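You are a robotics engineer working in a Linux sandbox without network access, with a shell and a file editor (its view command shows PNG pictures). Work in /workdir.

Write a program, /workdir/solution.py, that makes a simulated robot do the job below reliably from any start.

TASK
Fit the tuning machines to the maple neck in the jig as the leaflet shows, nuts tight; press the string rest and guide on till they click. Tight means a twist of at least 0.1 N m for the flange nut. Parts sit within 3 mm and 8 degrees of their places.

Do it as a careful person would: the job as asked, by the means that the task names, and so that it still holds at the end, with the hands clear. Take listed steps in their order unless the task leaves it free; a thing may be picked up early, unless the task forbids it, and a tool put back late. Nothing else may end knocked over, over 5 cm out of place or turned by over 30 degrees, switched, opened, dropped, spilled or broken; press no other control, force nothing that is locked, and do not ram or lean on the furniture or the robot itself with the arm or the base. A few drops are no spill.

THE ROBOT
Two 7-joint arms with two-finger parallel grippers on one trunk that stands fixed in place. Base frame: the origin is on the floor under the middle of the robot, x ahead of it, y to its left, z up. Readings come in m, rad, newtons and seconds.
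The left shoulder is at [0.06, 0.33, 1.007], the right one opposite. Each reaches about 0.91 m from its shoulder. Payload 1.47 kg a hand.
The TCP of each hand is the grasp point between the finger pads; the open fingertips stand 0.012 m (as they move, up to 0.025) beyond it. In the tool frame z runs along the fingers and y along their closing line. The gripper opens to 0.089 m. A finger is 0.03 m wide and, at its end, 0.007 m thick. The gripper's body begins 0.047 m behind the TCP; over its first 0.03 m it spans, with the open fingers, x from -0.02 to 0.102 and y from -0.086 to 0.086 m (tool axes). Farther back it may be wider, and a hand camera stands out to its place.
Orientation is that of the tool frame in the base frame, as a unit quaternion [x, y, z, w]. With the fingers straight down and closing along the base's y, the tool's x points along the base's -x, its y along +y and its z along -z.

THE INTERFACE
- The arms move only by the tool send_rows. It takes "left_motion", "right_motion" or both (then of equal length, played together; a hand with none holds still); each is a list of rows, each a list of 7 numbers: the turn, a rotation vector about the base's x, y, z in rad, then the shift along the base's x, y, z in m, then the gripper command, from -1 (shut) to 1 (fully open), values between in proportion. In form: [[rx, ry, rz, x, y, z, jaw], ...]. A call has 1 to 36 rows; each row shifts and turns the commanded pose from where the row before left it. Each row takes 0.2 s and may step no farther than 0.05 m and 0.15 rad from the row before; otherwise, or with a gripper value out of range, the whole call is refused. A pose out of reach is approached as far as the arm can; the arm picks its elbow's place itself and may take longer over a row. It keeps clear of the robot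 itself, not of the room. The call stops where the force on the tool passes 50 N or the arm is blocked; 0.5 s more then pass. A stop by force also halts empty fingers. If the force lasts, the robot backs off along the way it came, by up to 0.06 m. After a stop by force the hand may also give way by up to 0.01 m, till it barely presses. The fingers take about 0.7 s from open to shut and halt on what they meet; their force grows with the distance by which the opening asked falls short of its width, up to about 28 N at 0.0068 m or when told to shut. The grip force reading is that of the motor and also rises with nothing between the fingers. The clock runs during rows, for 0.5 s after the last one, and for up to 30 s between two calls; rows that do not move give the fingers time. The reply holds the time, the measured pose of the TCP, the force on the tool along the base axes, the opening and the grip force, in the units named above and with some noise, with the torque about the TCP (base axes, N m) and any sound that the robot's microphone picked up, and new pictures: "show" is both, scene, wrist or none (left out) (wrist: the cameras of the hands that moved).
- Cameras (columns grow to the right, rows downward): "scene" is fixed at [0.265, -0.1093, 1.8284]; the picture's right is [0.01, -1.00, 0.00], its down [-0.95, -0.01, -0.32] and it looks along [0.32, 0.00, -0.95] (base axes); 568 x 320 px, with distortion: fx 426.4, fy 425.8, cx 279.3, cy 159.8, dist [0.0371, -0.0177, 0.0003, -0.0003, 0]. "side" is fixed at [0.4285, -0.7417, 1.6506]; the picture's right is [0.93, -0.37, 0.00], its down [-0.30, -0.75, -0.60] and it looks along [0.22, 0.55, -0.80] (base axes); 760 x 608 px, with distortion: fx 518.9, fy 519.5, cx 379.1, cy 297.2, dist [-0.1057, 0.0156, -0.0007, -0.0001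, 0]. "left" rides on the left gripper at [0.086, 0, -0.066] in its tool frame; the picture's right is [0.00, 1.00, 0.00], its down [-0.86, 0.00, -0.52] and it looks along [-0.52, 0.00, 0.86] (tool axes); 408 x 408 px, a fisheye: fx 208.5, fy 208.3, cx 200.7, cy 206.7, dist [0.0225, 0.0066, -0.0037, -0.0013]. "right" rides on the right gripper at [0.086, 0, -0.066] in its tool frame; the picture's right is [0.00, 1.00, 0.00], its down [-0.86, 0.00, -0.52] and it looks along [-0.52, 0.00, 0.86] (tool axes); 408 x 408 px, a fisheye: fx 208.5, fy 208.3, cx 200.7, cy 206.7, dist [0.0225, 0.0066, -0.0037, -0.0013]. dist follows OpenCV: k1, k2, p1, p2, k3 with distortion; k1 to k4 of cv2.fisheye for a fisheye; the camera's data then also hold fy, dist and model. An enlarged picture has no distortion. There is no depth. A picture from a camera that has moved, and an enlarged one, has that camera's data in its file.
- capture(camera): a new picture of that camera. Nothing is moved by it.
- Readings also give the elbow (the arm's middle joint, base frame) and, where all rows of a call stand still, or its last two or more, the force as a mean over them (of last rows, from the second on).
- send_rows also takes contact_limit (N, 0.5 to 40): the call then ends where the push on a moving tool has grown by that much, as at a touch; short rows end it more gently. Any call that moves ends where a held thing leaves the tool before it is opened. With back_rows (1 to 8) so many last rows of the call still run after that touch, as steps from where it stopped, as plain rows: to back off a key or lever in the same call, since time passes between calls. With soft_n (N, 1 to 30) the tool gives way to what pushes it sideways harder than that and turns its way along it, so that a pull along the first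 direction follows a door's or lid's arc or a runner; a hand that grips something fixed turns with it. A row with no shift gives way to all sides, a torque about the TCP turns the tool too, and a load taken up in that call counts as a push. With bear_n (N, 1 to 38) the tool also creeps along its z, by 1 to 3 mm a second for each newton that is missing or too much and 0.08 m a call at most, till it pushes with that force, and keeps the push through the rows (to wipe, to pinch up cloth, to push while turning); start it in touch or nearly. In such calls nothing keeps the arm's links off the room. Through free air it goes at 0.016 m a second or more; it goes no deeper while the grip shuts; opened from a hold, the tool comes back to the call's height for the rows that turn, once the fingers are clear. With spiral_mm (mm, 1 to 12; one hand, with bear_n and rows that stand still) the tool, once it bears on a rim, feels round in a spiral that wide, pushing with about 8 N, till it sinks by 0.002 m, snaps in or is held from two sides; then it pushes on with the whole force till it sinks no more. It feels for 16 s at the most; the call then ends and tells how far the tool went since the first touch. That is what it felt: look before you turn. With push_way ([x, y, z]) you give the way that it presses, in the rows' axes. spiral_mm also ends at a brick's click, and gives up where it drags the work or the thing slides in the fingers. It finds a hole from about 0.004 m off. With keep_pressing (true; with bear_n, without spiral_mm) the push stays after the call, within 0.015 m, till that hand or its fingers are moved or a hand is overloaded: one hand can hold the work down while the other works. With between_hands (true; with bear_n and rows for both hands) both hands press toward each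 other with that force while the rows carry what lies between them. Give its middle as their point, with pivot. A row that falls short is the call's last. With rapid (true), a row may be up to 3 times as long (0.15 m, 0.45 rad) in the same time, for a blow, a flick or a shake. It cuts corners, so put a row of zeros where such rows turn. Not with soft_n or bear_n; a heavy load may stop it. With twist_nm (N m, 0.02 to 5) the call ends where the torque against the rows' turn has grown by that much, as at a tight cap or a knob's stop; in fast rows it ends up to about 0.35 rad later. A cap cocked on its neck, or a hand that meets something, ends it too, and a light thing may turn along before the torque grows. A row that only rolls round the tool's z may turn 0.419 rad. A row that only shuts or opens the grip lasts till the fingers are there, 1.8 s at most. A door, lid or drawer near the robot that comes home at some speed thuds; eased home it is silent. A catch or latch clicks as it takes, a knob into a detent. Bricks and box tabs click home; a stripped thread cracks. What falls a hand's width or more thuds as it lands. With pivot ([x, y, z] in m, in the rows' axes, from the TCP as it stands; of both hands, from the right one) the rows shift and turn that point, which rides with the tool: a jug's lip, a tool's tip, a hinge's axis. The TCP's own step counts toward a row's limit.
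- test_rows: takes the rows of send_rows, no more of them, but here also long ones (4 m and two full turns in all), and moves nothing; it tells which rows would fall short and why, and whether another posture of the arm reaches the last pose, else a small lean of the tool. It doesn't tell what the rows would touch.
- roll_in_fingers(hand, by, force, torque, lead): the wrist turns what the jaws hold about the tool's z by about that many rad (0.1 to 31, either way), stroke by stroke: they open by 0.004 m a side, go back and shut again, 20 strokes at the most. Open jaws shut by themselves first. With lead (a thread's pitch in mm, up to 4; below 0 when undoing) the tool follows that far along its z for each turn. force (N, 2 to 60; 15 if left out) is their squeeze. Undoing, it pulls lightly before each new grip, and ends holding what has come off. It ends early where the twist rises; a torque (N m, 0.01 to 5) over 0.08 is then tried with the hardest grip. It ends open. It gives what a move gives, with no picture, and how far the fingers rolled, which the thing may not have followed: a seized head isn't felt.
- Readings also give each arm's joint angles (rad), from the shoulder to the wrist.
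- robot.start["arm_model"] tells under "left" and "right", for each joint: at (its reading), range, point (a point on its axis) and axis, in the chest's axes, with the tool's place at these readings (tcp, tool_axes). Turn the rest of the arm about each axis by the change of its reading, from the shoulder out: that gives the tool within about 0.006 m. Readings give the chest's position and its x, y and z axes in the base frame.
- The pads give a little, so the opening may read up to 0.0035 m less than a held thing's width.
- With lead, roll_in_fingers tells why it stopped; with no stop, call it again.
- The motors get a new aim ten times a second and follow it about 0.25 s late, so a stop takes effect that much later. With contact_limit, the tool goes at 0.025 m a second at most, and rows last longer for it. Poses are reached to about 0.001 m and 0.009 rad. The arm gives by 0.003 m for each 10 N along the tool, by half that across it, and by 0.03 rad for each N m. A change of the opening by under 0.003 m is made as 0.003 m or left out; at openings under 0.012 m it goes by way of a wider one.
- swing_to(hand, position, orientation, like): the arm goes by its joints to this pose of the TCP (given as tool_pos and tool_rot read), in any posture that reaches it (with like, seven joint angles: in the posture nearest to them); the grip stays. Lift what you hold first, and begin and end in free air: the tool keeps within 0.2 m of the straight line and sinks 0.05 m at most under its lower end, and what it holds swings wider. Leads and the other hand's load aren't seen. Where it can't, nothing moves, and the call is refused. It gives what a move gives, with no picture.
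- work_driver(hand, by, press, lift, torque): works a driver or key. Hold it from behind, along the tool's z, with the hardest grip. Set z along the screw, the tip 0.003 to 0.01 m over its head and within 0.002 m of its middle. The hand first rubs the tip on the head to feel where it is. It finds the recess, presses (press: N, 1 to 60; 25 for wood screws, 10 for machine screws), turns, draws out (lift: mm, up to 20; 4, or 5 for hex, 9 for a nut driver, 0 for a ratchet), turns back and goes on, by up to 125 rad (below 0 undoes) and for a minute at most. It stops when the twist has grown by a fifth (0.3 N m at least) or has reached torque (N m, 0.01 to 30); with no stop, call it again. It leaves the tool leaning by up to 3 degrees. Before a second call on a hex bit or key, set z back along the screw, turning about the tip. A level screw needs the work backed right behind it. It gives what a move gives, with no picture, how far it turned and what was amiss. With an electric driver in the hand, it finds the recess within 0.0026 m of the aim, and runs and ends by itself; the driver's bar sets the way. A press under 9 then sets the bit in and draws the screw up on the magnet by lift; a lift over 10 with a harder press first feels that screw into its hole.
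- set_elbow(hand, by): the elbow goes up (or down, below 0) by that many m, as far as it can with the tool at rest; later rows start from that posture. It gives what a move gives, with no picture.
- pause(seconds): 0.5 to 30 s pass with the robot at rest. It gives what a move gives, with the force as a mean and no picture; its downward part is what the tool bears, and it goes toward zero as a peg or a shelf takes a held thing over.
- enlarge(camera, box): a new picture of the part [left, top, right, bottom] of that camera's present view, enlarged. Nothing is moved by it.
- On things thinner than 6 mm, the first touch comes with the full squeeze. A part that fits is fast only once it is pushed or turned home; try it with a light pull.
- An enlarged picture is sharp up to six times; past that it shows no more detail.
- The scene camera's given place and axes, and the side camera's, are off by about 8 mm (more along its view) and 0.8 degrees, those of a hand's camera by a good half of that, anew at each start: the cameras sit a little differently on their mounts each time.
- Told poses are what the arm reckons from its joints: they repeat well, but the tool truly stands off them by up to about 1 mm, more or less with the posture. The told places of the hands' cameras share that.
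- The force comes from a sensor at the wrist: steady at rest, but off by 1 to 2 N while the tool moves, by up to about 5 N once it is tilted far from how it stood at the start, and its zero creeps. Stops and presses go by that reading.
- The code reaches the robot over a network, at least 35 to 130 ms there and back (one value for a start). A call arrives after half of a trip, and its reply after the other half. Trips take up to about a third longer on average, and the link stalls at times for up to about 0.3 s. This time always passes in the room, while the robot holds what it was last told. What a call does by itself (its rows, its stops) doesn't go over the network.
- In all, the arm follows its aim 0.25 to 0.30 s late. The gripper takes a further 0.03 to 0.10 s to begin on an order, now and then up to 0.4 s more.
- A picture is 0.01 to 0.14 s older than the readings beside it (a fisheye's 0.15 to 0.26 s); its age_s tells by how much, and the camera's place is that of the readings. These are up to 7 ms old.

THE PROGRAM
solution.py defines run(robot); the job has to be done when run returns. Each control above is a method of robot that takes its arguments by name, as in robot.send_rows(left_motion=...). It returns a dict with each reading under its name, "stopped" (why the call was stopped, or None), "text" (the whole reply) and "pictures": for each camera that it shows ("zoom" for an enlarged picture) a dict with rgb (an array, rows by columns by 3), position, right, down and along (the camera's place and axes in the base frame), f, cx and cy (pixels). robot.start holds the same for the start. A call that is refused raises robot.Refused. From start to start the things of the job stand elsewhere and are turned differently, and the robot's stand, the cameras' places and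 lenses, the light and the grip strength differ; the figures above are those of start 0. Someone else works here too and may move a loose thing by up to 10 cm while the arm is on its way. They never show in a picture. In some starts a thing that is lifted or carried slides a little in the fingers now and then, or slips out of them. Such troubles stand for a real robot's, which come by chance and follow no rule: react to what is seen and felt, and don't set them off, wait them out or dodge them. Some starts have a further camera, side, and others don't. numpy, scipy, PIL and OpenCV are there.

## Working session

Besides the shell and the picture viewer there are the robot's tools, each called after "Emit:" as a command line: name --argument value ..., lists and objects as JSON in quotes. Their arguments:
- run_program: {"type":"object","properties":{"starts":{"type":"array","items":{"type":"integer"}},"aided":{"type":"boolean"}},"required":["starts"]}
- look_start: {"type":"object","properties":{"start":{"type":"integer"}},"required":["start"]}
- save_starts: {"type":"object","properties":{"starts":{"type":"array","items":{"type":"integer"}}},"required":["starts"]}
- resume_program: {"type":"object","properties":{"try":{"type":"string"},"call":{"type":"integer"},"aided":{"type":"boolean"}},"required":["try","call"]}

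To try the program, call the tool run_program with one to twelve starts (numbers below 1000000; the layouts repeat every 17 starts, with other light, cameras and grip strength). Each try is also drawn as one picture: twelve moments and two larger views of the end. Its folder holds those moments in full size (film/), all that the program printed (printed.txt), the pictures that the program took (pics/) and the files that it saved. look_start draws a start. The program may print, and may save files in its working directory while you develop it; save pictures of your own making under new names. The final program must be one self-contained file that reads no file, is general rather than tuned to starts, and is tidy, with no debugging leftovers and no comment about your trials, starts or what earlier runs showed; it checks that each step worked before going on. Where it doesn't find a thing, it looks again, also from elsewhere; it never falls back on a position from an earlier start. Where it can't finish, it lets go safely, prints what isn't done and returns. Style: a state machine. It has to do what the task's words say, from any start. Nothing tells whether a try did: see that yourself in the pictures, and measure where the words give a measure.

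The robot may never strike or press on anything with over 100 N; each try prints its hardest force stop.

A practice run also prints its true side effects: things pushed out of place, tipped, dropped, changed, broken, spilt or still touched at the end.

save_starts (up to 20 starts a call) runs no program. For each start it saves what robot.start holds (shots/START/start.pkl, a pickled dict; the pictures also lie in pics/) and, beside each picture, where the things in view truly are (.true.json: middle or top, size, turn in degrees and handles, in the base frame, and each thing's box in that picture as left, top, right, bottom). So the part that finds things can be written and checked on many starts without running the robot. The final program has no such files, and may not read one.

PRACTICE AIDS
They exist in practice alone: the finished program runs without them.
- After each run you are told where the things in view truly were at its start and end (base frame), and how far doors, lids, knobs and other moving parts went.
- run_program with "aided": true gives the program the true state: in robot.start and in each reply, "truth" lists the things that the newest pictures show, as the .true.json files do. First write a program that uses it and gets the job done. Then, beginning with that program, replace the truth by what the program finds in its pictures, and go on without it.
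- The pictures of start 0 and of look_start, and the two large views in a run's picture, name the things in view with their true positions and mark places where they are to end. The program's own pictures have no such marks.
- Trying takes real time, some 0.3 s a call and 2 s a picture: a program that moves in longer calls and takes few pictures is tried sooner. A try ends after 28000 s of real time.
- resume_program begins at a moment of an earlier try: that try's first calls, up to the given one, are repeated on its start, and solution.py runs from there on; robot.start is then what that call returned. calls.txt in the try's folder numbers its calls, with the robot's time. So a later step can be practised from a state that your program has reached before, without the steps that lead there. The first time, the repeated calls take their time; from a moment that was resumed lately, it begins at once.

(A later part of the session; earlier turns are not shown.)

```bash
cd /workdir; cat src/50_job.py
```

```text
# ---------------------------------------------------------------- the job

NECK_ON_JIG = Pose(vec(z=26))
NECK_OVER_JIG = 73 * MM
NECK_HOLD = Pose(vec(0, -240, 14.2), pointing(-90))
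HEEL_HOLD = Pose(vec(0, -430, 22), pointing(-90))
CRADLE_PLACE = Pose(vec(0, -500, 0))
PIN_PLACE = Pose(vec(0, -66.3, 0))
SLOT_PLACE = Pose(vec(0, -97.8, 6))
FRETBOARD_PLACE = Pose(vec(0, -116, 11))
FLAT_IN_UPRIGHT = Pose(vec(0, -2.8, 5.8), [[-1, 0, 0], [0, 0, 1], [0, 1, 0]])
LOOSE_NUT_HEIGHT = 6 * MM
PATIENCE = 40


def fingertips(point, yaw):
    """The tool's pose with the shut fingers' tips on a point."""
    return Pose(point + finger_reach(0.0) * UP, pointing(yaw))


class Job(Bench):
    """The state machine: each state is a method that returns the next one, or raises Trouble."""

    def __init__(self, robot):
        super().__init__(robot)
        self.troubles = Trouble, robot.Refused
        self.empty_nests, self.bare_posts, self.loose_nuts = list(range(6)), list(range(6)), []
        self.neck_fitted = self.rest_fitted = self.guide_fitted = False
        self.neck_home, self.rest_top, self.rest_turns = None, None, 0
        self.resume = None

    # ---- finding the work

    def glimpses(self):
        """Whole pictures from both hands: first from where they are, then from other places."""
        yield from (self.left.look(), self.right.look())
        for x, yaw in itertools.product((0.45, 0.55), (180, 120, 240)):
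            self.right.go(Pose([x, -0.15, 1.1], pointing(yaw)))
            yield self.right.look()

    def find_work(self):
        for view in self.glimpses():
            match, guess = find_headstock(view, np.arange(0.69, 0.88, 0.03))
            if match < 0.25:
                continue
            self.jig = guess @ JIG_BESIDE_NECK
            self.use(self.left).go(self.left.viewpoint(guess.p, 0.22, 10))
            match, self.neck = find_headstock(self.left.look(guess.p, 0.085), guess.p[2] + np.arange(-0.04, 0.041, 0.01))
            if match > 0.5:
                return self.calibrate_left
        raise Trouble('the neck is nowhere to be seen')

    def calibrate(self, arm):
        """Finds where the arm's camera really sits, by the holes seen from all round and a touch on the jig."""
        sightings = []
        for winding, distance, angle in ((-120, 0.13, 10), (-60, 0.17, 30), (0, 0.13, 10), (0, 0.17, 30),
                                         (60, 0.13, 10), (120, 0.17, 30)):
            self.travel(arm, arm.viewpoint(self.neck.p, distance, angle, winding))
            view = arm.look(self.neck.p, 0.065)
            seen, merit = fit_holes(view, self.neck, 16 * MM)
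            if merit > 0.5:
                sightings.append((view, seen))
        if len(sightings) < 5:
            raise Trouble('the holes do not show clearly')
        arm.mount, neck, miss = fit_mount(sightings, CAMERA_MOUNT, self.neck)
        if miss > 0.4 * MM:
            raise Trouble('the sightings of the holes disagree')
        jig = neck @ JIG_BESIDE_NECK
        spot = max((fingertips(jig(vec(x, y)), jig.yaw + 180) for x, y in ((-40, 70), (-30, -110))), key=arm.slack)
        arm.grip(0.0)
        self.travel(arm, spot.raised(22 * MM))
        if not arm.touch(spot.raised(-22 * MM), slow=44 * MM):
            raise Trouble("the jig's plate is not where it should be")
        error = arm.pose.p[2] - spot.p[2]
        arm.rise(0.05)
        arm.mount, self.neck, self.jig = arm.mount.raised(-error), neck.raised(error), jig.raised(error)
        log('calibrated', arm.side, (arm.mount.p - CAMERA_MOUNT.p) * 1e3, 'miss', miss * 1e3, 'n', len(sightings), self.neck, 'error', error * 1e3)

    def calibrate_left(self):
        self.calibrate(self.use(self.left))
        return self.calibrate_right

    def calibrate_right(self):
        self.calibrate(self.use(self.right))
        return self.find_jig

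    def find_jig(self):
        self.see_nests(self.look_at_nests(), 20 * MM)
        self.board, self.neck_home = self.jig @ BOARD_UNDER_JIG, self.neck
        self.reference = self.overview()
        return self.take_tuner

    def farthest(self, indices):
        """That one of the nests, or posts, which lies farthest from the left shoulder."""
        return max(indices, key=lambda index: norm(self.nest(index).p - self.left.shoulder))

    # ---- the tuners

    def nest(self, index):
        return self.jig @ upright(POSTS[index] * MM, -90 * np.sign(POSTS[index][0]))

    def look_at_nests(self, winding=0.0):
        arm, point = self.use(self.left), self.jig(vec(z=15))
        self.travel(arm, arm.viewpoint(point, 0.19, 22, winding))
        return arm.look(point, 0.072)

    def see_nests(self, view, radius):
        """Takes the jig's place from a picture of the nests."""
        jig, merit = locate(view.behind(*[part.placed for part in self.fitted]), NESTS, [self.jig], radius, PLANAR)
        log('nests', merit, self.jig.inverse() @ jig)
        show(view, (NESTS, jig))
        if merit < 0.4:
            raise Trouble('the nests do not show clearly')
        self.jig = upright(jig.p, self.jig.yaw + 0.3 * wrap(jig.yaw - self.jig.yaw))

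    def take_tuner(self):
        arm, places = self.left, [self.nest(self.farthest(self.empty_nests))]
        holds = TUNERS.holds(range(-190, 11, 10))
        part = self.pick_out(TUNERS, lambda part: self.choose(arm, part, self.bound_for(arm, part, holds, places))[0])
        return self.seat_tuner if self.fetch(arm, part, holds, places) else self.take_tuner

    def seat_tuner(self):
        arm, index = self.left, self.farthest(self.empty_nests)
        for _ in range(2):
            self.present(arm, self.nest(index), 12 * MM, 38 * MM)
            self.see_nests(arm.look(self.jig.p, 0.06).behind((TUNER, arm.pose @ arm.held[1].inverse())), 3 * MM)
            goal = self.nest(index) @ arm.held[1]
            arm.settle(goal.raised(8 * MM))
            if arm.feel_in(goal, 2.5 * MM):
                arm.release()
                self.empty_nests.remove(index)
                self.fitted.append(Part(TUNERS, self.nest(index)))
                arm.rise(0.04)
                return self.check_nests
            arm.rise(0.02)
        raise Trouble('the tuner does not go into its nest')

    def seated(self, view, index):
        """Whether the picture shows a tuner sitting in that nest."""
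        nest = self.nest(index)
        others = [part.placed for part in self.fitted if norm(part.pose.p - nest.p) > 0.02]
        seen, merit = locate(view.behind(*others), TUNER, [nest], 3 * MM, PLANAR)
        log('  seated', index, merit, nest.inverse() @ seen)
        return merit > 0.45 and norm(seen.p - nest.p) < 2 * MM and angle_between(seen.R, nest.R) < 6.0

    def check_nests(self):
        unseen = [index for index in range(6) if index not in self.empty_nests]
        for winding in 0, 60, -60:
            view = self.look_at_nests(winding)
            self.see_nests(view, 6 * MM)
            unseen = [index for index in unseen if not self.seated(view, index)]
            if not unseen:
                break
        self.empty_nests += unseen
        self.fitted = [Part(TUNERS, self.nest(index)) for index in range(6) if index not in self.empty_nests]
        return self.take_tuner if self.empty_nests else self.sight_jig

    # ---- the neck

    def sight_jig(self):
        """Takes the jig's direction from the far end of its plate."""
        arm, cradle = self.use(self.right), self.jig @ CRADLE_PLACE
        self.travel(arm, arm.viewpoint(cradle.p, 0.22, 15))
        view = arm.look(cradle.p, 0.095)
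        seen, merit = locate(view, PLATE_END, [cradle], 15 * MM, SLIDING)
        log('plate end', merit, cradle.inverse() @ seen, heading(self.jig.p - seen.p) - 90.0)
        show(view, (PLATE_END, seen))
        if merit > 0.5:
            self.jig = upright(self.jig.p, heading(self.jig.p - seen.p) - 90.0)
        return self.take_neck

    def watch(self, point):
        """Brings the left hand's camera over a point, high enough for the neck to pass under it."""
        self.travel(self.left, self.left.viewpoint(np.r_[point[:2], self.jig.p[2]], 0.23, 5))

    def track_neck(self, expected):
        """The neck's pose as the left hand's camera sees it, near where it is expected."""
        view = self.left.look(expected.p, 0.06)
        neck, merit = locate(view, HOLES, [expected.raised(z * MM) for z in (0, -4, 4, -8, -14, -20)], 6 * MM, FREE)
        log('track', merit, self.jig.inverse() @ neck, rotvec(neck.R) * 57.3, self.right.read('force'))
        show(view, (HOLES, neck))
        if merit < 0.5:
            raise Trouble('the neck is not where it should be')
        return neck

    def find_neck(self):
        """Looks whether the neck still lies where it did, and else where it does."""
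        self.watch(self.neck.p)
        match, guess = find_headstock(self.left.look(self.neck.p, 0.12), self.neck.p[2] + np.arange(-0.02, 0.021, 0.01))
        if match < 0.25:
            raise Trouble('the neck is nowhere to be seen')
        seen, merit = fit_holes(self.left.look(guess.p, 0.06), guess, 8 * MM)
        log('neck', match, merit, self.neck.inverse() @ seen)
        if merit < 0.5:
            raise Trouble('the holes do not show clearly')
        if norm(seen.p - self.neck.p) > 4 * MM or angle_between(seen.R, self.neck.R) > 2.0:
            self.neck = seen

    def grip_neck(self):
        arm, tool = self.right, self.neck @ NECK_HOLD
        arm.grip(NECKS.opening)
        self.descend(arm, tool)
        width = arm.grip(0.0)
        log('neck width', width * 1e3, (arm.pose.p - tool.p) * 1e3, arm.pose.yaw - tool.yaw)
        if abs(width - NECKS.width) > 3 * MM:
            raise Trouble('the neck is not between the fingers')
        arm.held = NECKS, NECK_HOLD

    def lift_neck(self):
        arm = self.right
        arm.go(arm.aim.raised(0.012), step=0.006)
        arm.go(Pose([*arm.aim.p[:2], (self.jig @ arm.held[1]).p[2] + NECK_OVER_JIG], arm.aim.R), step=0.012)

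    def steer_neck(self, height):
        """The tool's pose that brings the held neck, as a picture shows it now, that high over the jig."""
        arm, goal = self.right, self.jig.raised(height)
        seen = self.track_neck(arm.pose @ arm.held[1].inverse())
        arm.held = NECKS, seen.inverse() @ arm.pose
        if angle_between(seen.R, goal.R) > 1.5:
            return goal @ arm.held[1]
        return Pose(arm.pose.p + goal.p - seen.p, arm.aim.R)

    def take_neck(self):
        self.use(self.left)
        self.find_neck()
        self.grip_neck()
        self.lift_neck()
        self.right.go(self.steer_neck(NECK_OVER_JIG), step=0.02)
        return self.lower_neck

    def lower_neck(self):
        arm = self.right
        self.watch(self.jig.p)
        for height in 66, 64:
            arm.settle(self.steer_neck(height * MM))
        for height in 56, 48, 40:
            if arm.touch(self.steer_neck(height * MM), 12.0, hold=3):
                raise Trouble('the neck does not go over the posts')
        seat = Pose([*arm.pose.p[:2], (self.jig @ NECK_ON_JIG @ arm.held[1]).p[2]], arm.aim.R)
        arm.touch(seat.raised(-1 * MM), 12.0, 20 * MM, hold=2)
        log('neck down', (arm.pose.p - seat.p) * 1e3, arm.read('force'))
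        if arm.pose.p[2] - seat.p[2] > 8 * MM:
            raise Trouble('the neck does not come down over the posts')
        arm.release()
        self.neck = self.jig @ NECK_ON_JIG
        arm.rise(0.05)
        return self.centre_heel

    def centre_heel(self):
        """Shuts the jaws on the neck near its heel, which brings that to the middle of the cradle."""
        arm, tool = self.use(self.right), self.neck @ HEEL_HOLD
        arm.grip(0.076)
        self.descend(arm, tool)
        width = arm.grip(0.0)
        log('heel', width * 1e3, (arm.pose.p - tool.p) * 1e3, arm.read('force'))
        arm.grip(0.076)
        arm.rise(0.04)
        return self.check_neck

    def check_neck(self):
        """Feels whether the fretboard has come down at both ends; if not, the neck is taken off again."""
        arm, highest = self.use(self.right), 0.0
        arm.grip(0.0)
        for y in -470, -150:
            spot = fingertips(self.neck(vec(0, y, 11)), 180)
            self.travel(arm, spot.raised(0.022))
            arm.touch(spot.raised(-4 * MM), slow=26 * MM)
            log('fretboard at', y, (arm.pose.p - spot.p) * 1e3)
            highest = max(highest, arm.pose.p[2] - spot.p[2])
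            arm.rise(0.02)
        if highest > 2 * MM:
            self.grip_neck()
            self.put_neck_back()
            return self.check_nests
        self.neck_fitted, self.reference = True, self.overview()
        return self.take_nut

    def put_neck_back(self):
        """Lays the held neck beside the jig again."""
        arm, home = self.right, self.neck_home @ self.right.held[1]
        self.lift_neck()
        arm.go(Pose([*home.p[:2], arm.aim.p[2]], home.R), step=0.02)
        arm.touch(home.raised(-2 * MM), 10.0, 20 * MM)
        arm.release()
        self.neck = self.neck_home
        arm.rise(0.05)

    # ---- the nuts

    def post(self, index):
        return self.neck @ Pose(POSTS[index] * MM)

    def take_nut(self):
        places = [upright(self.post(self.farthest(self.bare_posts)).p, yaw) for yaw in ANY_YAW]
        holds = NUTS.holds(range(30, 360, 60), offsets=(-7, 7))
        return self.set_nut if self.fetch(self.left, self.pick_out(NUTS), holds, places) else self.take_nut

    def aim_at(self, arm, shape, point, height, radius):
        """Brings the held part over a post or pin near that point; returns the tool's pose with the part at its foot."""
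        place = self.handiest(arm, [upright(point, yaw) for yaw in ANY_YAW])
        view = self.present(arm, place, height, radius)
        seen, merit = locate(view, shape, [place], 2.5 * MM, SLIDING)
        log('post or pin', merit, (seen.p - point) * 1e3)
        show(view, (shape, seen))
        return (seen if merit > 0.45 else place) @ arm.held[1]

    def set_nut(self):
        arm, index = self.left, self.farthest(self.bare_posts)
        goal = self.aim_at(arm, POST, self.post(index).p, 23 * MM, 24 * MM)
        arm.settle(goal.raised(20 * MM))
        if not arm.feel_in(goal.raised(LOOSE_NUT_HEIGHT), 3 * MM):
            raise Trouble('the nut does not go over its post')
        nut = Part(NUTS, (goal @ arm.held[1].inverse()).raised(LOOSE_NUT_HEIGHT))
        arm.release()
        self.bare_posts.remove(index)
        self.loose_nuts.append((index, nut))
        self.fitted.append(nut)
        arm.rise(0.03)
        return self.take_nut if self.bare_posts else self.tighten_nut

    def see_nut(self, spanner, post):
        """Takes the nut's place on its post from a close picture; tells whether one shows it."""
        arm, nut = spanner.arm, spanner.nut
        trials = [upright(post.p, yaw).raised(spanner.gap) for yaw in range(0, 60, 6)]
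        for side in 0, 50, -50:
            self.travel(arm, spanner.at(spanner.middle + side).raised(post.p[2] + 0.034 - nut.pose.p[2]))
            view = arm.look(post(vec(z=10)), 0.02)
            seen, merit = locate(view.behind((POST, post)), NUT, trials, 2.5 * MM, PLANAR)
            log('nut on post', arm.side, spanner.pitch, merit, post.inverse() @ seen)
            show(view, (NUT, seen))
            if merit > 0.5:
                nut.pose = seen
                return True
        return False

    def tighten_nut(self):
        index, nut = self.loose_nuts[0]
        post = self.post(index)
        spanner = Spanner(self.hand_for(upright(post.p) @ NUTS.hold(0)), nut, post.p[2])
        spanner.arm.grip(NUTS.opening)
        if not self.see_nut(spanner, post):
            self.bare_posts.append(self.loose_nuts.pop(0)[0])
            self.fitted.remove(nut)
            return self.take_nut
        spanner.tighten()
        self.loose_nuts.pop(0)
        if self.loose_nuts:
            return self.tighten_nut
        self.reference = self.overview()
        return self.take_rest

    # ---- the string rest

    def take_rest(self):
        part = self.pick_out(RESTS)
        if part.kind is RESTS:
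            return self.adjust_rest if self.fetch(self.right, part, RESTS.holds((0, 180), pitches=[0])) else self.take_rest
        yaws = (90, 270) if self.rest_top is None else [90 if part.pose.R[:, 1] @ self.rest_top > 0 else 270]
        return self.pass_rest if self.fetch(self.left, part, FLAT_RESTS.holds(yaws, pitches=[0])) else self.take_rest

    def meet(self, hold):
        """Brings the left hand to where the hands meet; returns the pose that the rest, counted upright, has there."""
        bar = Pose(self.board(vec(-55, 140, 70)), turn('x', 45))
        tool = bar @ FLAT_IN_UPRIGHT @ hold
        (self.carry if self.left.held else self.travel)(self.left, tool)
        self.left.settle(tool)
        return bar.shifted(self.left.pose.p - tool.p)

    def hand_over(self, bar, giver, taker, kind, hold):
        """The right hand goes in to the rest, which changes hands, and comes out again."""
        right = self.right
        grip = right.held[1] if right.held else hold
        right.go(bar @ grip.raised(0.06))
        try:
            right.go(bar @ grip.raised(0.015), step=0.015)
            if right.touch(bar @ grip):
                raise Trouble('the fingers do not get round the string rest')
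            right.send([], hold=3)
            miss = (bar.inverse()(right.pose.p) - grip.p) * [1, 0, 1]
            width = taker.grip(0.0)
            log('hand over', width * 1e3, miss * 1e3)
            if abs(width - kind.width) > 1.5 * MM:
                taker.grip(kind.opening)
                raise Trouble('the string rest is not between the fingers')
            giver.release()
            taker.held = kind, hold.shifted(miss) if taker is right else hold
        finally:
            right.go(bar @ grip.raised(0.06), step=0.015)

    def pass_rest(self):
        """The left hand tips the lying rest half way up, and the right hand takes it from there by its faces."""
        self.face(self.left, FLAT_RESTS.hold(90))
        self.right.grip(RESTS.opening)
        self.hand_over(self.meet(self.left.held[1]), self.left, self.right, RESTS, RESTS.hold(180).raised(-4 * MM))
        return self.adjust_rest

    @staticmethod
    def face(arm, like):
        """Counts the held rest, which looks the same when turned end for end, that way round which is like that hold."""
        kind, hold = arm.held
        if angle_between(hold.R, like.R) > 90.0:
            arm.held = kind, upright(vec(), 180) @ hold

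    def adjust_rest(self):
        """Stands the rest on the fretboard and takes it anew, level and at the height that the slot needs."""
        arm, place = self.use(self.right), self.neck @ FRETBOARD_PLACE
        self.face(arm, RESTS.hold(180))
        self.descend(arm, (place @ arm.held[1]).raised(14 * MM))
        arm.touch(arm.aim.raised(-18 * MM), slow=18 * MM)
        log('stood', (arm.pose.p - (place @ arm.held[1]).p) * 1e3, 'width', arm.opening * 1e3)
        arm.grip(13 * MM)
        arm.held, tool = None, place @ RESTS.hold(180)
        arm.go(tool)
        log('regrip', (arm.pose.p - tool.p) * 1e3)
        if abs(arm.grip(0.0) - RESTS.width) > 1.5 * MM:
            raise Trouble('the string rest is not between the fingers')
        arm.held = RESTS, RESTS.hold(180).raised(arm.pose.p[2] - tool.p[2])
        return self.seat_rest

    def seat_rest(self):
        arm, slot = self.right, self.neck @ SLOT_PLACE
        view = self.present(arm, slot, 16 * MM, 36 * MM)
        seen, merit = locate(view, SLOT, [slot], 2 * MM, SLIDING)
        log('slot', merit, slot.inverse() @ seen)
        show(view, (SLOT, seen))
        slot, arm.clicked = seen if merit > 0.5 else slot, False
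        if not self.find_slot(arm, slot):
            return self.adjust_rest
        if not arm.press((10, 18, 26) if self.rest_turns < 2 else (18, 26, 32, 38)):
            arm.rise(0.04)
            return self.turn_rest
        arm.release()
        self.rest_fitted = True
        self.fitted.append(Part(RESTS, slot))
        arm.rise(0.04)
        return self.take_guide

    @staticmethod
    def find_slot(arm, slot):
        """Pecks across the fretboard's end till the held rest sinks in; tells False if it has slid in the fingers."""
        def over(across, height):
            return slot @ Pose([0.0, across, height]) @ arm.held[1]

        arm.go(over(-9 * MM, 11 * MM))
        arm.touch(over(-9 * MM, 0.0), slow=12 * MM)
        fretboard, across = arm.pose.p[2] - over(0.0, 0.0).p[2], 0.0
        log('fretboard', fretboard * 1e3)
        if abs(fretboard - 5 * MM) > 1.6 * MM:
            arm.rise(6 * MM)
            return False
        for _ in range(8):
            start = over(across, fretboard + 2.5 * MM)
            arm.rise(start.p[2] - arm.pose.p[2])
            arm.settle(start)
            arm.touch(arm.aim.raised(-11 * MM), slow=12 * MM)
            _, across, height = (arm.pose.p - over(0.0, fretboard).p) @ slot.R
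            log('peck', height * 1e3, across * 1e3, arm.read('force'))
            if height < -3 * MM or arm.clicked:
                return True
            across += 0.6 * MM if height > -MM else -0.6 * MM
        raise Trouble('the string rest does not go into its slot')

    def turn_rest(self):
        """The rest does not click this way up: the left hand lays it down, to take it the other way round."""
        hold = FLAT_RESTS.hold(90)
        self.carry(self.right, Pose(self.jig(vec(-110, -180, 70)), pointing(180)))
        self.left.grip(FLAT_RESTS.opening)
        self.hand_over(self.meet(hold), self.right, self.left, FLAT_RESTS, hold)
        place = self.put_down(self.left, self.places_for(self.left, FLAT_RESTS.holds([270], pitches=[0])))
        self.rest_top, self.rest_turns = -place.R[:, 1], self.rest_turns + 1
        return self.take_rest

    # ---- the string guide

    def take_guide(self):
        places = [upright((self.neck @ PIN_PLACE).p, yaw) for yaw in ANY_YAW]
        holds = GUIDES.holds(ANY_YAW, offsets=(-7, 7))
        return self.set_guide if self.fetch(self.left, self.pick_out(GUIDES), holds, places) else self.take_guide

    def set_guide(self):
        arm = self.left
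        goal = self.aim_at(arm, PIN, (self.neck @ PIN_PLACE).p, 18 * MM, 22 * MM)
        arm.settle(goal.raised(9 * MM), 0.3 * MM)
        arm.clicked = False
        if not arm.feel_in(goal, 4 * MM):
            raise Trouble('the string guide does not go over its pin')
        self.fitted.append(Part(GUIDES, goal @ arm.held[1].inverse()))
        arm.release()
        self.guide_fitted = arm.clicked
        arm.rise(0.03)
        return self.withdraw if self.guide_fitted else self.press_guide

    def press_guide(self):
        top = fingertips(self.fitted[-1].pose(vec(z=11.4)), self.neck.yaw + 180)
        arm = self.hand_for(top)
        arm.grip(0.0)
        self.travel(arm, top.raised(0.012))
        arm.settle(top.raised(6 * MM))
        arm.clicked = False
        if not arm.touch(top.raised(-3 * MM)):
            self.fitted.pop()
            arm.rise(0.04)
            return self.take_guide
        log('touch', (arm.pose.p - top.p) * 1e3)
        if not arm.press((10, 18, 26, 32, 38)):
            arm.rise(8 * MM)
            arm.touch(top.raised(-20 * MM), 40.0, 30 * MM)
        arm.rise(0.04)
        if not arm.clicked:
            raise Trouble('the string guide does not click')
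        self.guide_fitted = True
        return self.withdraw

    def withdraw(self):
        self.park(self.right)
        self.park(self.left)
        return None

    # ---- troubles

    def recover(self):
        """Draws the hands clear and puts down what they hold."""
        for arm in self.right, self.left:
            if not arm.held and arm.jaw < -0.99:
                arm.grip(arm.opening + 9 * MM)
            if self.jig and arm.pose.p[2] < self.jig.p[2] + 0.085:
                arm.rise(0.03)
        if self.right.held and self.right.held[0] is NECKS:
            self.put_neck_back()
        for arm in self.right, self.left:
            if arm.held:
                self.put_down(arm)
        return self.resume

    def retry(self, state):
        """The state with which to go on after a trouble in that one."""
        return {self.calibrate_left: self.find_work, self.calibrate_right: self.find_work, self.find_jig: self.find_work,
                self.seat_tuner: self.check_nests, self.take_neck: self.check_nests, self.lower_neck: self.check_nests,
                self.centre_heel: self.check_neck, self.set_nut: self.take_nut, self.pass_rest: self.take_rest,
                self.adjust_rest: self.take_rest, self.seat_rest: self.take_rest,
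                self.turn_rest: self.take_rest, self.set_guide: self.take_guide,
                self.recover: self.resume}.get(state, state)

    def remaining(self):
        """What is still to be done, and how often."""
        return {'tuner in its nest': len(self.empty_nests), 'neck on the posts': int(not self.neck_fitted),
                'nut on its post': len(self.bare_posts), 'nut tight': len(self.bare_posts) + len(self.loose_nuts),
                'string rest clicked in': int(not self.rest_fitted),
                'string guide clicked on': int(not self.guide_fitted)}

    def run(self, state):
        """Steps from state to state till the job is done, or till it has not got on for too long."""
        least, patience = np.inf, PATIENCE
        while state and patience:
            try:
                log('STATE', state.__name__)
                state = state()
            except self.troubles as trouble:
                log('TROUBLE', trouble)
                print(f'{state.__name__}: {trouble}')
                state, self.resume = self.recover, self.retry(state)
            left = sum(self.remaining().values())
            least, patience = min(least, left), PATIENCE if left < least else patience - 1
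        for step in (self.recover, self.withdraw) if state and self.jig else ():
            with contextlib.suppress(*self.troubles):
                step()
        undone = ', '.join(f'{what} ({count})' for what, count in self.remaining().items() if count)
        print(f'Not done: {undone}' if undone else 'Done')


def run(robot):
    job = Job(robot)
    job.run(job.find_work)
```

```bash
cd /workdir; cat src/40_bench.py
```

```text
# ---------------------------------------------------------------- the bench

JIG_BESIDE_NECK = Pose(vec(133, 0, -11))
BOARD_UNDER_JIG = Pose(vec(-55, -100, -15))
VANTAGES = vec(0, 335), vec(45, 290), vec(-10, 380)
ANY_YAW = range(0, 360, 15)
PASSING_HEIGHT, SWINGING_HEIGHT = 0.095, 0.11
LEEWAY = 8 * MM
FLOOR = 8 * MM


class Bench:
    """What is known of the things on the bench, and the moves that find, fetch and put down loose parts."""

    def __init__(self, robot):
        self.left, self.right = Arm(robot, 'left'), Arm(robot, 'right')
        self.neck = self.jig = self.board = None
        self.loose, self.fitted = [], []
        self.doubted, self.blocked = [], []
        self.reference, self.mat, self.vain_searches = [], None, 0

    # ---- getting about

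    def travel(self, arm, goal):
        arm.travel(goal, self.jig.p[2] + PASSING_HEIGHT)

    def carry(self, arm, goal, leeway=LEEWAY):
        """Takes what the arm holds to over the goal, by the way along which it would have least far to fall.

        Near anything tall the hand goes by feel, since a part that has slid in the fingers hangs lower than reckoned.
        """
        kind, hold = arm.held
        relief = Relief(self.board, self.fixtures() + [part.placed for part in self.loose + self.fitted])
        walls, roof, ground = relief.spread(0.025), relief.spread(leeway), relief.spread(-6 * MM)
        unseen = TUNER.points[:, 2].max() if self.missing(TUNERS) > (kind is TUNERS) else FLOOR
        roof.heights = np.maximum(roof.heights, self.board.p[2] + unseen) + leeway
        held = hold.inverse()(kind.shape.points[::5])
        body = np.r_[held, whole_hand(kind.width).points]
        start, end = arm.aim, Pose([*goal.p[:2], arm.aim.p[2]], goal.R)

        def route(*vias):
            stops = start, righted(start), *vias, righted(end), end
            poses = [start] + [pose for a, b in zip(stops, stops[1:]) for pose in arm.path(a, b, 0.02)]
            lifts, rows = np.array([-roof.gap(pose(body)) for pose in poses]), np.arange(len(poses))
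            lifts[0], lifts[-1] = max(lifts[0], 0.0), max(lifts[-1], goal.p[2] - end.p[2])
            lifts = (lifts - 12 * MM * (abs(rows - rows[:, None]) - 1).clip(0)).max(1)
            return [pose.raised(lift) for pose, lift in zip(poses, lifts)]

        def risk(poses):
            return sum(1 + (ground.gap(pose(held)) / 0.025) ** 2 for pose in poses)

        vias = [Pose([*self.board(vec(x, y))[:2], end.p[2]], righted(end).R) for x in range(-95, 96, 30) for y in range(170, 451, 35)]
        poses = min([route()] + [route(via) for via in vias if arm.reaches(via.raised(0.06))], key=risk)
        log('carry', len(poses), risk(poses), np.array([ground.gap(pose(held)) for pose in poses[::2]]).round(3) * 1e3)
        clear = list(itertools.takewhile(lambda pose: walls.under(pose(held)).max() < self.board.p[2] + 13 * MM, poses[1:]))
        arm.follow(arm.path(start, poses[0], 0.015) + poses[:1] + clear, guarded=poses[1 + len(clear):])

    def descend(self, arm, goal):
        """Comes down to the goal from above, feeling for anything in the way; returns the hand's load in free air."""
        if arm.held:
            self.carry(arm, goal.raised(2 * MM))
        else:
            self.travel(arm, goal.raised(np.clip(self.jig.p[2] + PASSING_HEIGHT - goal.p[2], 0.0, 0.05)))
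        load = arm.load
        if arm.touch(goal, 5.0, 3 * MM, hold=2):
            self.blocked.append(goal)
            log('blocked', (arm.pose.p - goal.p) * 1e3, arm.read('force'))
            raise Trouble(f'something is in the way of the {arm.side} hand')
        return load

    def retire(self, arm, goal):
        """Goes half of the way to a goal high above the bench and swings the rest."""
        if norm(goal.p - arm.pose.p) > 5 * MM or angle_between(goal.R, arm.pose.R) > 3.0:
            start = arm.aim.raised(max(0.0, self.jig.p[2] + SWINGING_HEIGHT - arm.aim.p[2]))
            poses = arm.path(righted(start), goal) or [goal]
            self.travel(arm, poses[len(poses) // 2])
            arm.swing(goal)

    def park(self, arm):
        self.retire(arm, Pose(arm.shoulder + vec(340, 0, 80), pointing(180)))

    def use(self, arm):
        """Gets the other arm out of this one's way."""
        self.park(self.right if arm is self.left else self.left)
        return arm

    def hand_for(self, pose):
        """The left arm if it reaches the pose with ease, else whichever reaches it better."""
        return self.use(max(self.left, self.right, key=lambda arm: min(arm.slack(pose.raised(0.04)), 12 * MM)))

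    # ---- choosing a hold

    def fixtures(self):
        return [(NECK, self.neck), (NESTS, self.jig), (PLATE, self.jig), (BOARD, self.board)]

    def known(self):
        return [part for part in self.loose + self.fitted if part.sure]

    def obstacles(self, but=None):
        return np.concatenate([pose(shape.points) for shape, pose in self.fixtures()]
                              + [part.points[::3] for part in self.loose + self.fitted if part is not but])

    def effort(self, arm, kind, tool, points):
        """How awkward it is for the arm to open its jaws at that pose; infinite if it cannot."""
        if not (arm.reaches(tool) and arm.reaches(tool.raised(self.jig.p[2] + SWINGING_HEIGHT - tool.p[2]))):
            return np.inf
        room = arm.clearance(tool, kind.opening, points) - 0.6 * MM
        if room <= 0.0:
            return np.inf
        corners = (self.board.inverse() @ tool)(np.concatenate(hand_solids(kind.opening)))
        overhang = (corners - BOARD_HALF)[corners[:, 2] < 0.06, :2].max(initial=0.025) - 0.025
        setbacks = sum(norm(tool.p - pose.p) < 3 * MM and angle_between(tool.R, pose.R) < 6.0 for pose in self.blocked)
        return (arm.winding(tool) / 110) ** 2 + 2 * MM / room + overhang / (3 * MM) + 3 * setbacks

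    def bound_for(self, arm, part, holds, places):
        """Those holds with which the arm can set the part on one of the places, with that effort added."""
        points = self.obstacles(but=part)
        holds = [(hold, cost + min(self.effort(arm, part.kind, place @ hold, points) for place in places))
                 for hold, cost in holds]
        return [(hold, cost) for hold, cost in holds if cost < np.inf]

    def choose(self, arm, part, holds):
        """The least effort with which the arm takes the part, and the hold for that."""
        best, points = (np.inf, None), self.obstacles(but=None if part.stray else part)
        for hold, cost in sorted(holds, key=lambda way: way[1]):
            if cost < best[0]:
                cost += self.effort(arm, part.kind, part.pose @ hold, points)
                best = (cost, hold) if cost < best[0] else best
        return best

    def handiest(self, arm, places):
        """That one of the places on which the arm most easily sets what it holds."""
        (kind, hold), points = arm.held, self.obstacles()
        return min(places, key=lambda place: self.effort(arm, kind, place @ hold, points))

    # ---- looking for parts

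    def missing(self, kind):
        """How many parts of that kind are neither fitted nor known to lie about."""
        return kind.count - sum(part.kind.name == kind.name for part in self.fitted + self.loose)

    def doubts(self, kind, spot):
        """How often a part of that kind has been sought at that spot in vain."""
        return sum(name == kind.name and norm((spot - other)[:2]) < 8 * MM for name, other in self.doubted)

    def look_out(self, vantage):
        """Brings the left hand's camera high over a point of the board."""
        self.retire(self.use(self.left), self.left.viewpoint(self.board(vantage), 0.30, 8))

    def overview(self):
        """Whole pictures that between them show the loose parts, the jig and the table round them."""
        self.look_out(VANTAGES[0])
        self.left.grip(FULL_OPENING)
        views = [self.left.look()]
        for vantage, winding in (VANTAGES[0], 90), (vec(50, 70), 0):
            self.left.go(self.left.viewpoint(self.board(vantage), 0.30, 8, winding))
            views.append(self.left.look())
        return views

    def survey(self):
        """Looks over the end of the board where the loose parts lie; strays are kept in mind."""
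        self.look_out(VANTAGES[self.vain_searches % len(VANTAGES)])
        survey = Survey([self.left.look(self.board(vec(x, y)), 0.097) for x in (-75, 75) for y in (260, 410)], self.board)
        self.mat = survey.hue
        self.loose = [part for part in self.loose if part.stray and self.doubts(part.kind, part.pose.p) < 2]
        for part in self.loose:
            survey.claim(part)
        for kind in TUNERS, NUTS, RESTS, GUIDES:
            refuted = [spot for name, spot in self.doubted if name == kind.name and self.doubts(kind, spot) > 1]
            self.loose += survey.find(kind, self.missing(kind) * (3 if kind is GUIDES else 1), refuted)
        log('survey', [sum(p.kind is k for p in self.loose) for k in (TUNERS, NUTS, RESTS, FLAT_RESTS, GUIDES)])
        return survey

    def landing(self, view, point):
        """Where the line of sight through a point meets the neck, the jig, the board or the table."""
        spots = np.array([view.cast(point, self.board.p[2] + z * MM) for z in range(55, -11, -1)])
        return spots[np.argmax(spots[:, 2] <= Relief(self.board, self.fixtures()).under(spots))]

    def look_round(self, kind, spot):
        """Pictures of a spot from above and from two sides, without the known parts of that kind."""
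        arm, views = self.use(self.left), []
        poses = [arm.viewpoint(spot, 0.19, angle, winding) for angle in (0, 28, -18) for winding in (0, 70, -70)]
        poses = [pose for pose in poses if arm.reaches(pose.raised(0.02))]
        arm.grip(FULL_OPENING)
        for _ in poses[:3]:
            taken = np.array([view.camera.p for view in views])
            self.travel(arm, max(poses, key=lambda pose: norm(taken - pose(arm.mount.p)).min()) if views else poses[0])
            views.append(arm.look(spot, kind.radius + SEARCH_RADIUS + 5 * MM))
        alike = [part.placed for part in self.known() if part.kind.name == kind.name]
        return [view.without(alike).behind((NECK, self.neck.raised(-2 * MM)), *alike) for view in views]

    def look_down(self, kind, spot):
        """The best fit of a part that stands or lies in any way near a spot."""
        ground, line = Relief(self.board, self.fixtures()), np.linspace(-SEARCH_RADIUS, SEARCH_RADIUS, 15)
        heights, spot = ground.under(spot + grid(line, line)), np.r_[spot[:2], ground.under(spot)]
        views = self.look_round(kind, spot)
        if not views:
            return Part(kind, upright(spot), 0.0)
        log('spot', kind.name, len(views), self.board.inverse()(spot) * 1e3, self.mat)
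        seen = identify(views, kind, spot, np.arange(heights.min(), heights.max() + 7 * MM, 4 * MM), self.mat)
        log('look down', seen.kind.name, seen.merit, self.board.inverse() @ seen.pose, 'gap', ground.gap(seen.points) * 1e3)
        for view in views:
            show(view, seen.placed)
        if seen.pose.tilt < 8.0 and abs(seen.pose.p[2] - self.board.p[2]) < 3 * MM:
            return Part(seen.kind, upright([*seen.pose.p[:2], self.board.p[2]], seen.pose.yaw), seen.merit)
        return seen

    def look_closely(self, arm, part):
        """What a picture from close by makes of a standing part."""
        yaw = arm.facing(part.pose.p) - part.pose.yaw
        hovers = [part.pose.raised(0.05) @ part.kind.hold(yaw, pitch) for pitch in (0, 10, 20, -10, -20, 30)]
        self.travel(self.use(arm), next((pose for pose in hovers if arm.reaches(pose.raised(0.03))), hovers[-1]))
        view = arm.look(part.middle, part.kind.radius + 14 * MM)
        seen = inspect(view, part, self.board)
        log('inspect', seen.kind.name, 'flat' * (seen.kind is FLAT_RESTS), part.merit, seen.merit, self.board.inverse() @ seen.pose)
        show(view, seen.placed)
        return seen

    def confirm(self, arm, part):
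        """Makes sure of a part and its pose: from close by, and from several sides if it is a stray or there is a doubt."""
        seen = Part(part.kind, part.pose, 0.0) if part.stray else self.look_closely(arm, part)
        self.loose = [other for other in self.loose if other is not part and norm(other.pose.p - seen.pose.p) > 14 * MM]
        if not seen.sure or self.doubts(part.kind, part.pose.p):
            seen = max(seen, self.look_down(part.kind, part.middle), key=lambda fit: fit.merit)
        if not seen.sure:
            self.doubted += [(part.kind.name, part.pose.p)] * 2
            raise Trouble(f'the {part.kind.name} is not where it seemed to be')
        return self.note(seen)

    def note(self, seen):
        """Keeps a part in mind, in place of whatever else was less surely seen there."""
        self.loose = [part for part in self.loose if part.sure or norm(seen.points - part.middle).min() > 10 * MM] + [seen]
        return seen

    def leads(self, kind, survey):
        """Where a lost part may be: where the bench has changed, and where the survey showed something like one."""
        changed = [(size, self.landing(after, spot)) for before, after in zip(self.reference, self.overview())
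                   for size, spot in changes(before, after, self.board, [part.placed for part in self.known()])]
        log('hunt', [(size, (self.board.inverse()(spot) * 1e3).round().tolist()) for size, spot in changed])
        return ([spot for _, spot in sorted(changed, key=lambda change: -change[0])[:8]]
                + [part.pose.p for part in survey.find(kind, 3, strictness=0.5)])

    def hunt(self, kind, survey):
        """Follows up the leads till one shows a part of that kind."""
        searched = []
        for spot in self.leads(kind, survey):
            if all(norm((spot - other)[:2]) > 0.6 * SEARCH_RADIUS for other in searched):
                searched.append(spot)
                seen = self.look_down(kind, spot)
                if seen.sure:
                    return self.note(seen)
        return None

    def pick_out(self, kind, effort=lambda part: 0.0):
        """Surveys the loose parts and returns the handiest of that kind; strays come first if they can be got at."""
        def rank(part):
            if part.stray:
                return 100 if self.choose(self.left, *self.rescue_holds(part))[1] is None else -20 + 30 * self.doubts(kind, part.pose.p)
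            return min(effort(part), 20.0) - 8 * part.merit + 30 * self.doubts(kind, part.pose.p)

        survey = self.survey()
        found = self.hunt(kind, survey) if self.missing(kind) > 0 else None
        parts = [part for part in self.loose if part.kind.name == kind.name]
        if not parts:
            self.doubted, self.vain_searches = [], self.vain_searches + 1
            raise Trouble(f'no {kind.name} is to be seen')
        part = min(parts, key=rank)
        return part if part is found and part.stray else self.confirm(self.left, part)

    # ---- handling parts

    def take(self, arm, part, hold):
        """Grips the part and lifts it a little."""
        self.doubted.append((part.kind.name, part.pose.p))
        if hold is None:
            raise Trouble(f'the {part.kind.name} cannot be got at')
        kind, tool = part.kind, part.pose @ hold
        self.use(arm).grip(kind.opening)
        unladen = self.descend(arm, tool)
        if norm(arm.pose.p - tool.p) > 0.8 * MM:
            arm.settle(tool, 0.6 * MM)
        width = arm.grip(0.0)
        log('take', kind.name, 'width', width * 1e3, 'winding', arm.winding(tool), 'lean', 180 - tool.tilt, 'miss', (arm.pose.p - tool.p) * 1e3)
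        if not -3 * MM < width - kind.width < 4.5 * MM:
            raise Trouble(f'the {kind.name} is not between the fingers')
        miss = part.pose.inverse()(arm.pose.p) - hold.p
        arm.rise(4 * MM)
        log('weight', arm.load - unladen)
        if arm.load - unladen > 1.8:
            arm.go(tool)
            raise Trouble(f'the fingers hold something heavier than the {kind.name}')
        arm.held = kind, hold.shifted(miss - hold.R[:, 1] * (miss @ hold.R[:, 1]))
        self.doubted.pop()
        self.loose.remove(part)

    def put_down(self, arm, places=None):
        """Sets what the arm holds on a free spot of the mat; places gives a spot's poses for it, with their costs."""
        (kind, hold), points = self.use(arm).held, self.obstacles()

        def as_held(spot):
            turns = [turn('z', yaw) if hold.tilt > 140.0 else pointing(yaw) @ hold.R.T for yaw in ANY_YAW]
            return [(kind.resting(spot, R), 0.0) for R in turns]

        tall = points[points[:, 2] > self.board.p[2] + 2 * MM]
        spots = [self.board(vec(x, y)) for x in range(-100, 101, 20) for y in range(225, 431, 20)]
        spots.sort(key=lambda spot: 0.1 * norm(spot - arm.pose.p)
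                   - min(norm((tall - spot)[:, :2]).min(), kind.radius + 25 * MM))
        for spot in spots:
            options = [(cost + self.effort(arm, kind, place @ hold, points), place)
                       for place, cost in (places or as_held)(spot)
                       if norm((tall - place(kind.middle))[:, :2]).min() > 0.9 * kind.radius]
            effort, place = min(options, key=lambda option: option[0], default=(np.inf, None))
            if effort < np.inf:
                break
        else:
            raise Trouble(f'there is no room to put the {kind.name} down')
        goal = place @ hold
        self.carry(arm, goal, LEEWAY if places else 4 * LEEWAY)
        arm.touch(goal.raised(-4 * MM), slow=30 * MM)
        log('put down', kind.name, self.board.inverse() @ place, (arm.pose.p - goal.p) * 1e3)
        if arm.pose.p[2] - goal.p[2] > 30 * MM:
            self.blocked.append(goal)
            raise Trouble(f'the {kind.name} does not come down on the mat')
        arm.release()
        arm.rise(0.05)
        self.loose.append(Part(kind, place))
        return place

    def places_for(self, taker, holds):
        """A function that gives the upright poses on a spot, each with the taker's effort for its best hold there."""
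        def cost(place):
            return min((cost + (taker.winding(place @ hold) / 110) ** 2 for hold, cost in holds
                        if taker.reaches((place @ hold).raised(0.04)) and taker.slack(place @ hold) > 0.025), default=np.inf)

        return lambda spot: [(upright(spot, yaw), cost(upright(spot, yaw))) for yaw in ANY_YAW]

    def shift(self, part, taker, holds):
        """Moves a part with the left hand from where it is awkward to get to a better spot."""
        (beyond, out), yaws = beyond_edge(self.board, part.pose.p), ANY_YAW
        if part.kind in RESTS.guises:
            part.kind, yaws = FLAT_RESTS, (90, 270)
        elif part.kind is NUTS and part.pose.p[2] < self.board.p[2] - MM and beyond < 15 * MM:
            part.pose = upright([*part.pose(vec(z=4.5))[:2], self.board.p[2] - BOARD_THICKNESS], part.pose.yaw)
            yaws = [heading(out) - part.pose.yaw + yaw for yaw in (0, 180)]
        _, hold = self.choose(self.left, part, part.kind.holds(yaws, offsets=(-12, -10, -8, 8, 10, 12)))
        self.take(self.left, part, hold)
        self.put_down(self.left, self.places_for(taker, holds))

    def rescue_holds(self, part):
        """A stray as the jaws can take it across its axis, and the holds for that, the cheaper the better they right it."""
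        part.kind = kind = CROSSWISE_RESTS if part.kind is FLAT_RESTS else part.kind
        ground, waists = Relief(self.board, self.fixtures()), part.pose(kind.waists)
        axis, corners = (waists[1] - waists[0]) / norm(waists[1] - waists[0]), np.concatenate(hand_solids(kind.opening))
        holds = []
        for yaw in heading(axis) + np.array(ANY_YAW):
            skew = abs(pointing(yaw)[:, 1] @ axis)
            for waist, pitch, offset, depth in itertools.product(
                    waists, (0, -16, 16, 30), (0, -7, 7, -12, 12), (2, 4, 8)) if skew < 0.2 else ():
                tool = Pose(waist, pointing(yaw, pitch)) @ Pose(vec(offset, 0, depth) - finger_reach(kind.width) * UP)
                if ground.gap(tool(corners)) > 0.8 * MM:
                    hold = part.pose.inverse() @ tool
                    tilt = kind.righting(hold)[1]
                    holds.append((hold, tilt / 8 + 8 * (tilt > 40) + abs(pitch) / 10 + abs(offset) / 8 + 8 / depth + 15 * skew))
        return part, holds

    def rescue(self, part):
        """Takes a stray up and sets it on the mat: on its foot, or else so that it can be tipped onto that next."""
        arm = self.left
        _, hold = self.choose(arm, *self.rescue_holds(part))
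        self.take(arm, part, hold)
        pitch, tilt = part.kind.righting(hold)
        log('rescue', 'hold', hold, 'pitch', pitch, 'tilt', tilt)
        windings = (-90, 90) if tilt > 40 and pitch < 0 else [winding for winding in range(-90, 91, 15) if abs(winding) + pitch < 91]
        self.put_down(arm, lambda spot: [(part.kind.resting(spot, pointing(arm.facing(spot) + winding, pitch) @ hold.R.T), 0.0)
                                         for winding in windings])

    def fetch(self, arm, part, holds, places=()):
        """Takes a part up with a hold that suits one of the places; tells if it has, or has only made it easier to get."""
        kind = part.kind
        if part.stray:
            self.rescue(part)
            return False
        holds = self.bound_for(arm, part, holds, places) if places else holds
        if not holds:
            raise Trouble(f'the place of the {kind.name} is out of reach')
        effort, hold = self.choose(arm, part, holds)
        log('fetch', kind.name, 'effort', effort, 'least', min(cost for _, cost in holds))
        off_mat = abs(part.pose.p[2] - self.board.p[2]) > MM or part.pose.tilt > 5.0
        if off_mat or effort > min(cost for _, cost in holds) + 9.0:
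            self.shift(part, arm, holds)
            return False
        if arm is self.right:
            part = self.confirm(arm, part)
            _, hold = self.choose(arm, part, holds if part.kind is kind else [])
        self.take(arm, part, hold)
        return True

    def present(self, arm, place, height, radius):
        """Brings the held part that high over its place and corrects the hold by a close picture, which it returns."""
        kind, hold = arm.held
        self.descend(arm, (place @ hold).raised(height))
        tool = Pose(arm.pose.p, (place @ hold).R)
        expected = tool @ hold.inverse()
        view = arm.look((expected(kind.middle) + place(kind.middle)) / 2, radius)
        seen, merit = locate(view, kind.shape, [expected], 2.5 * MM, kind.freedom)
        log('held', kind.name, merit, expected.inverse() @ seen, 'width', arm.opening * 1e3)
        show(view, (kind.shape, seen))
        if merit < 0.35:
            raise Trouble(f'the {kind.name} has shifted in the fingers')
        arm.held = kind, seen.inverse() @ tool
        return view.behind((kind.shape, seen))
```

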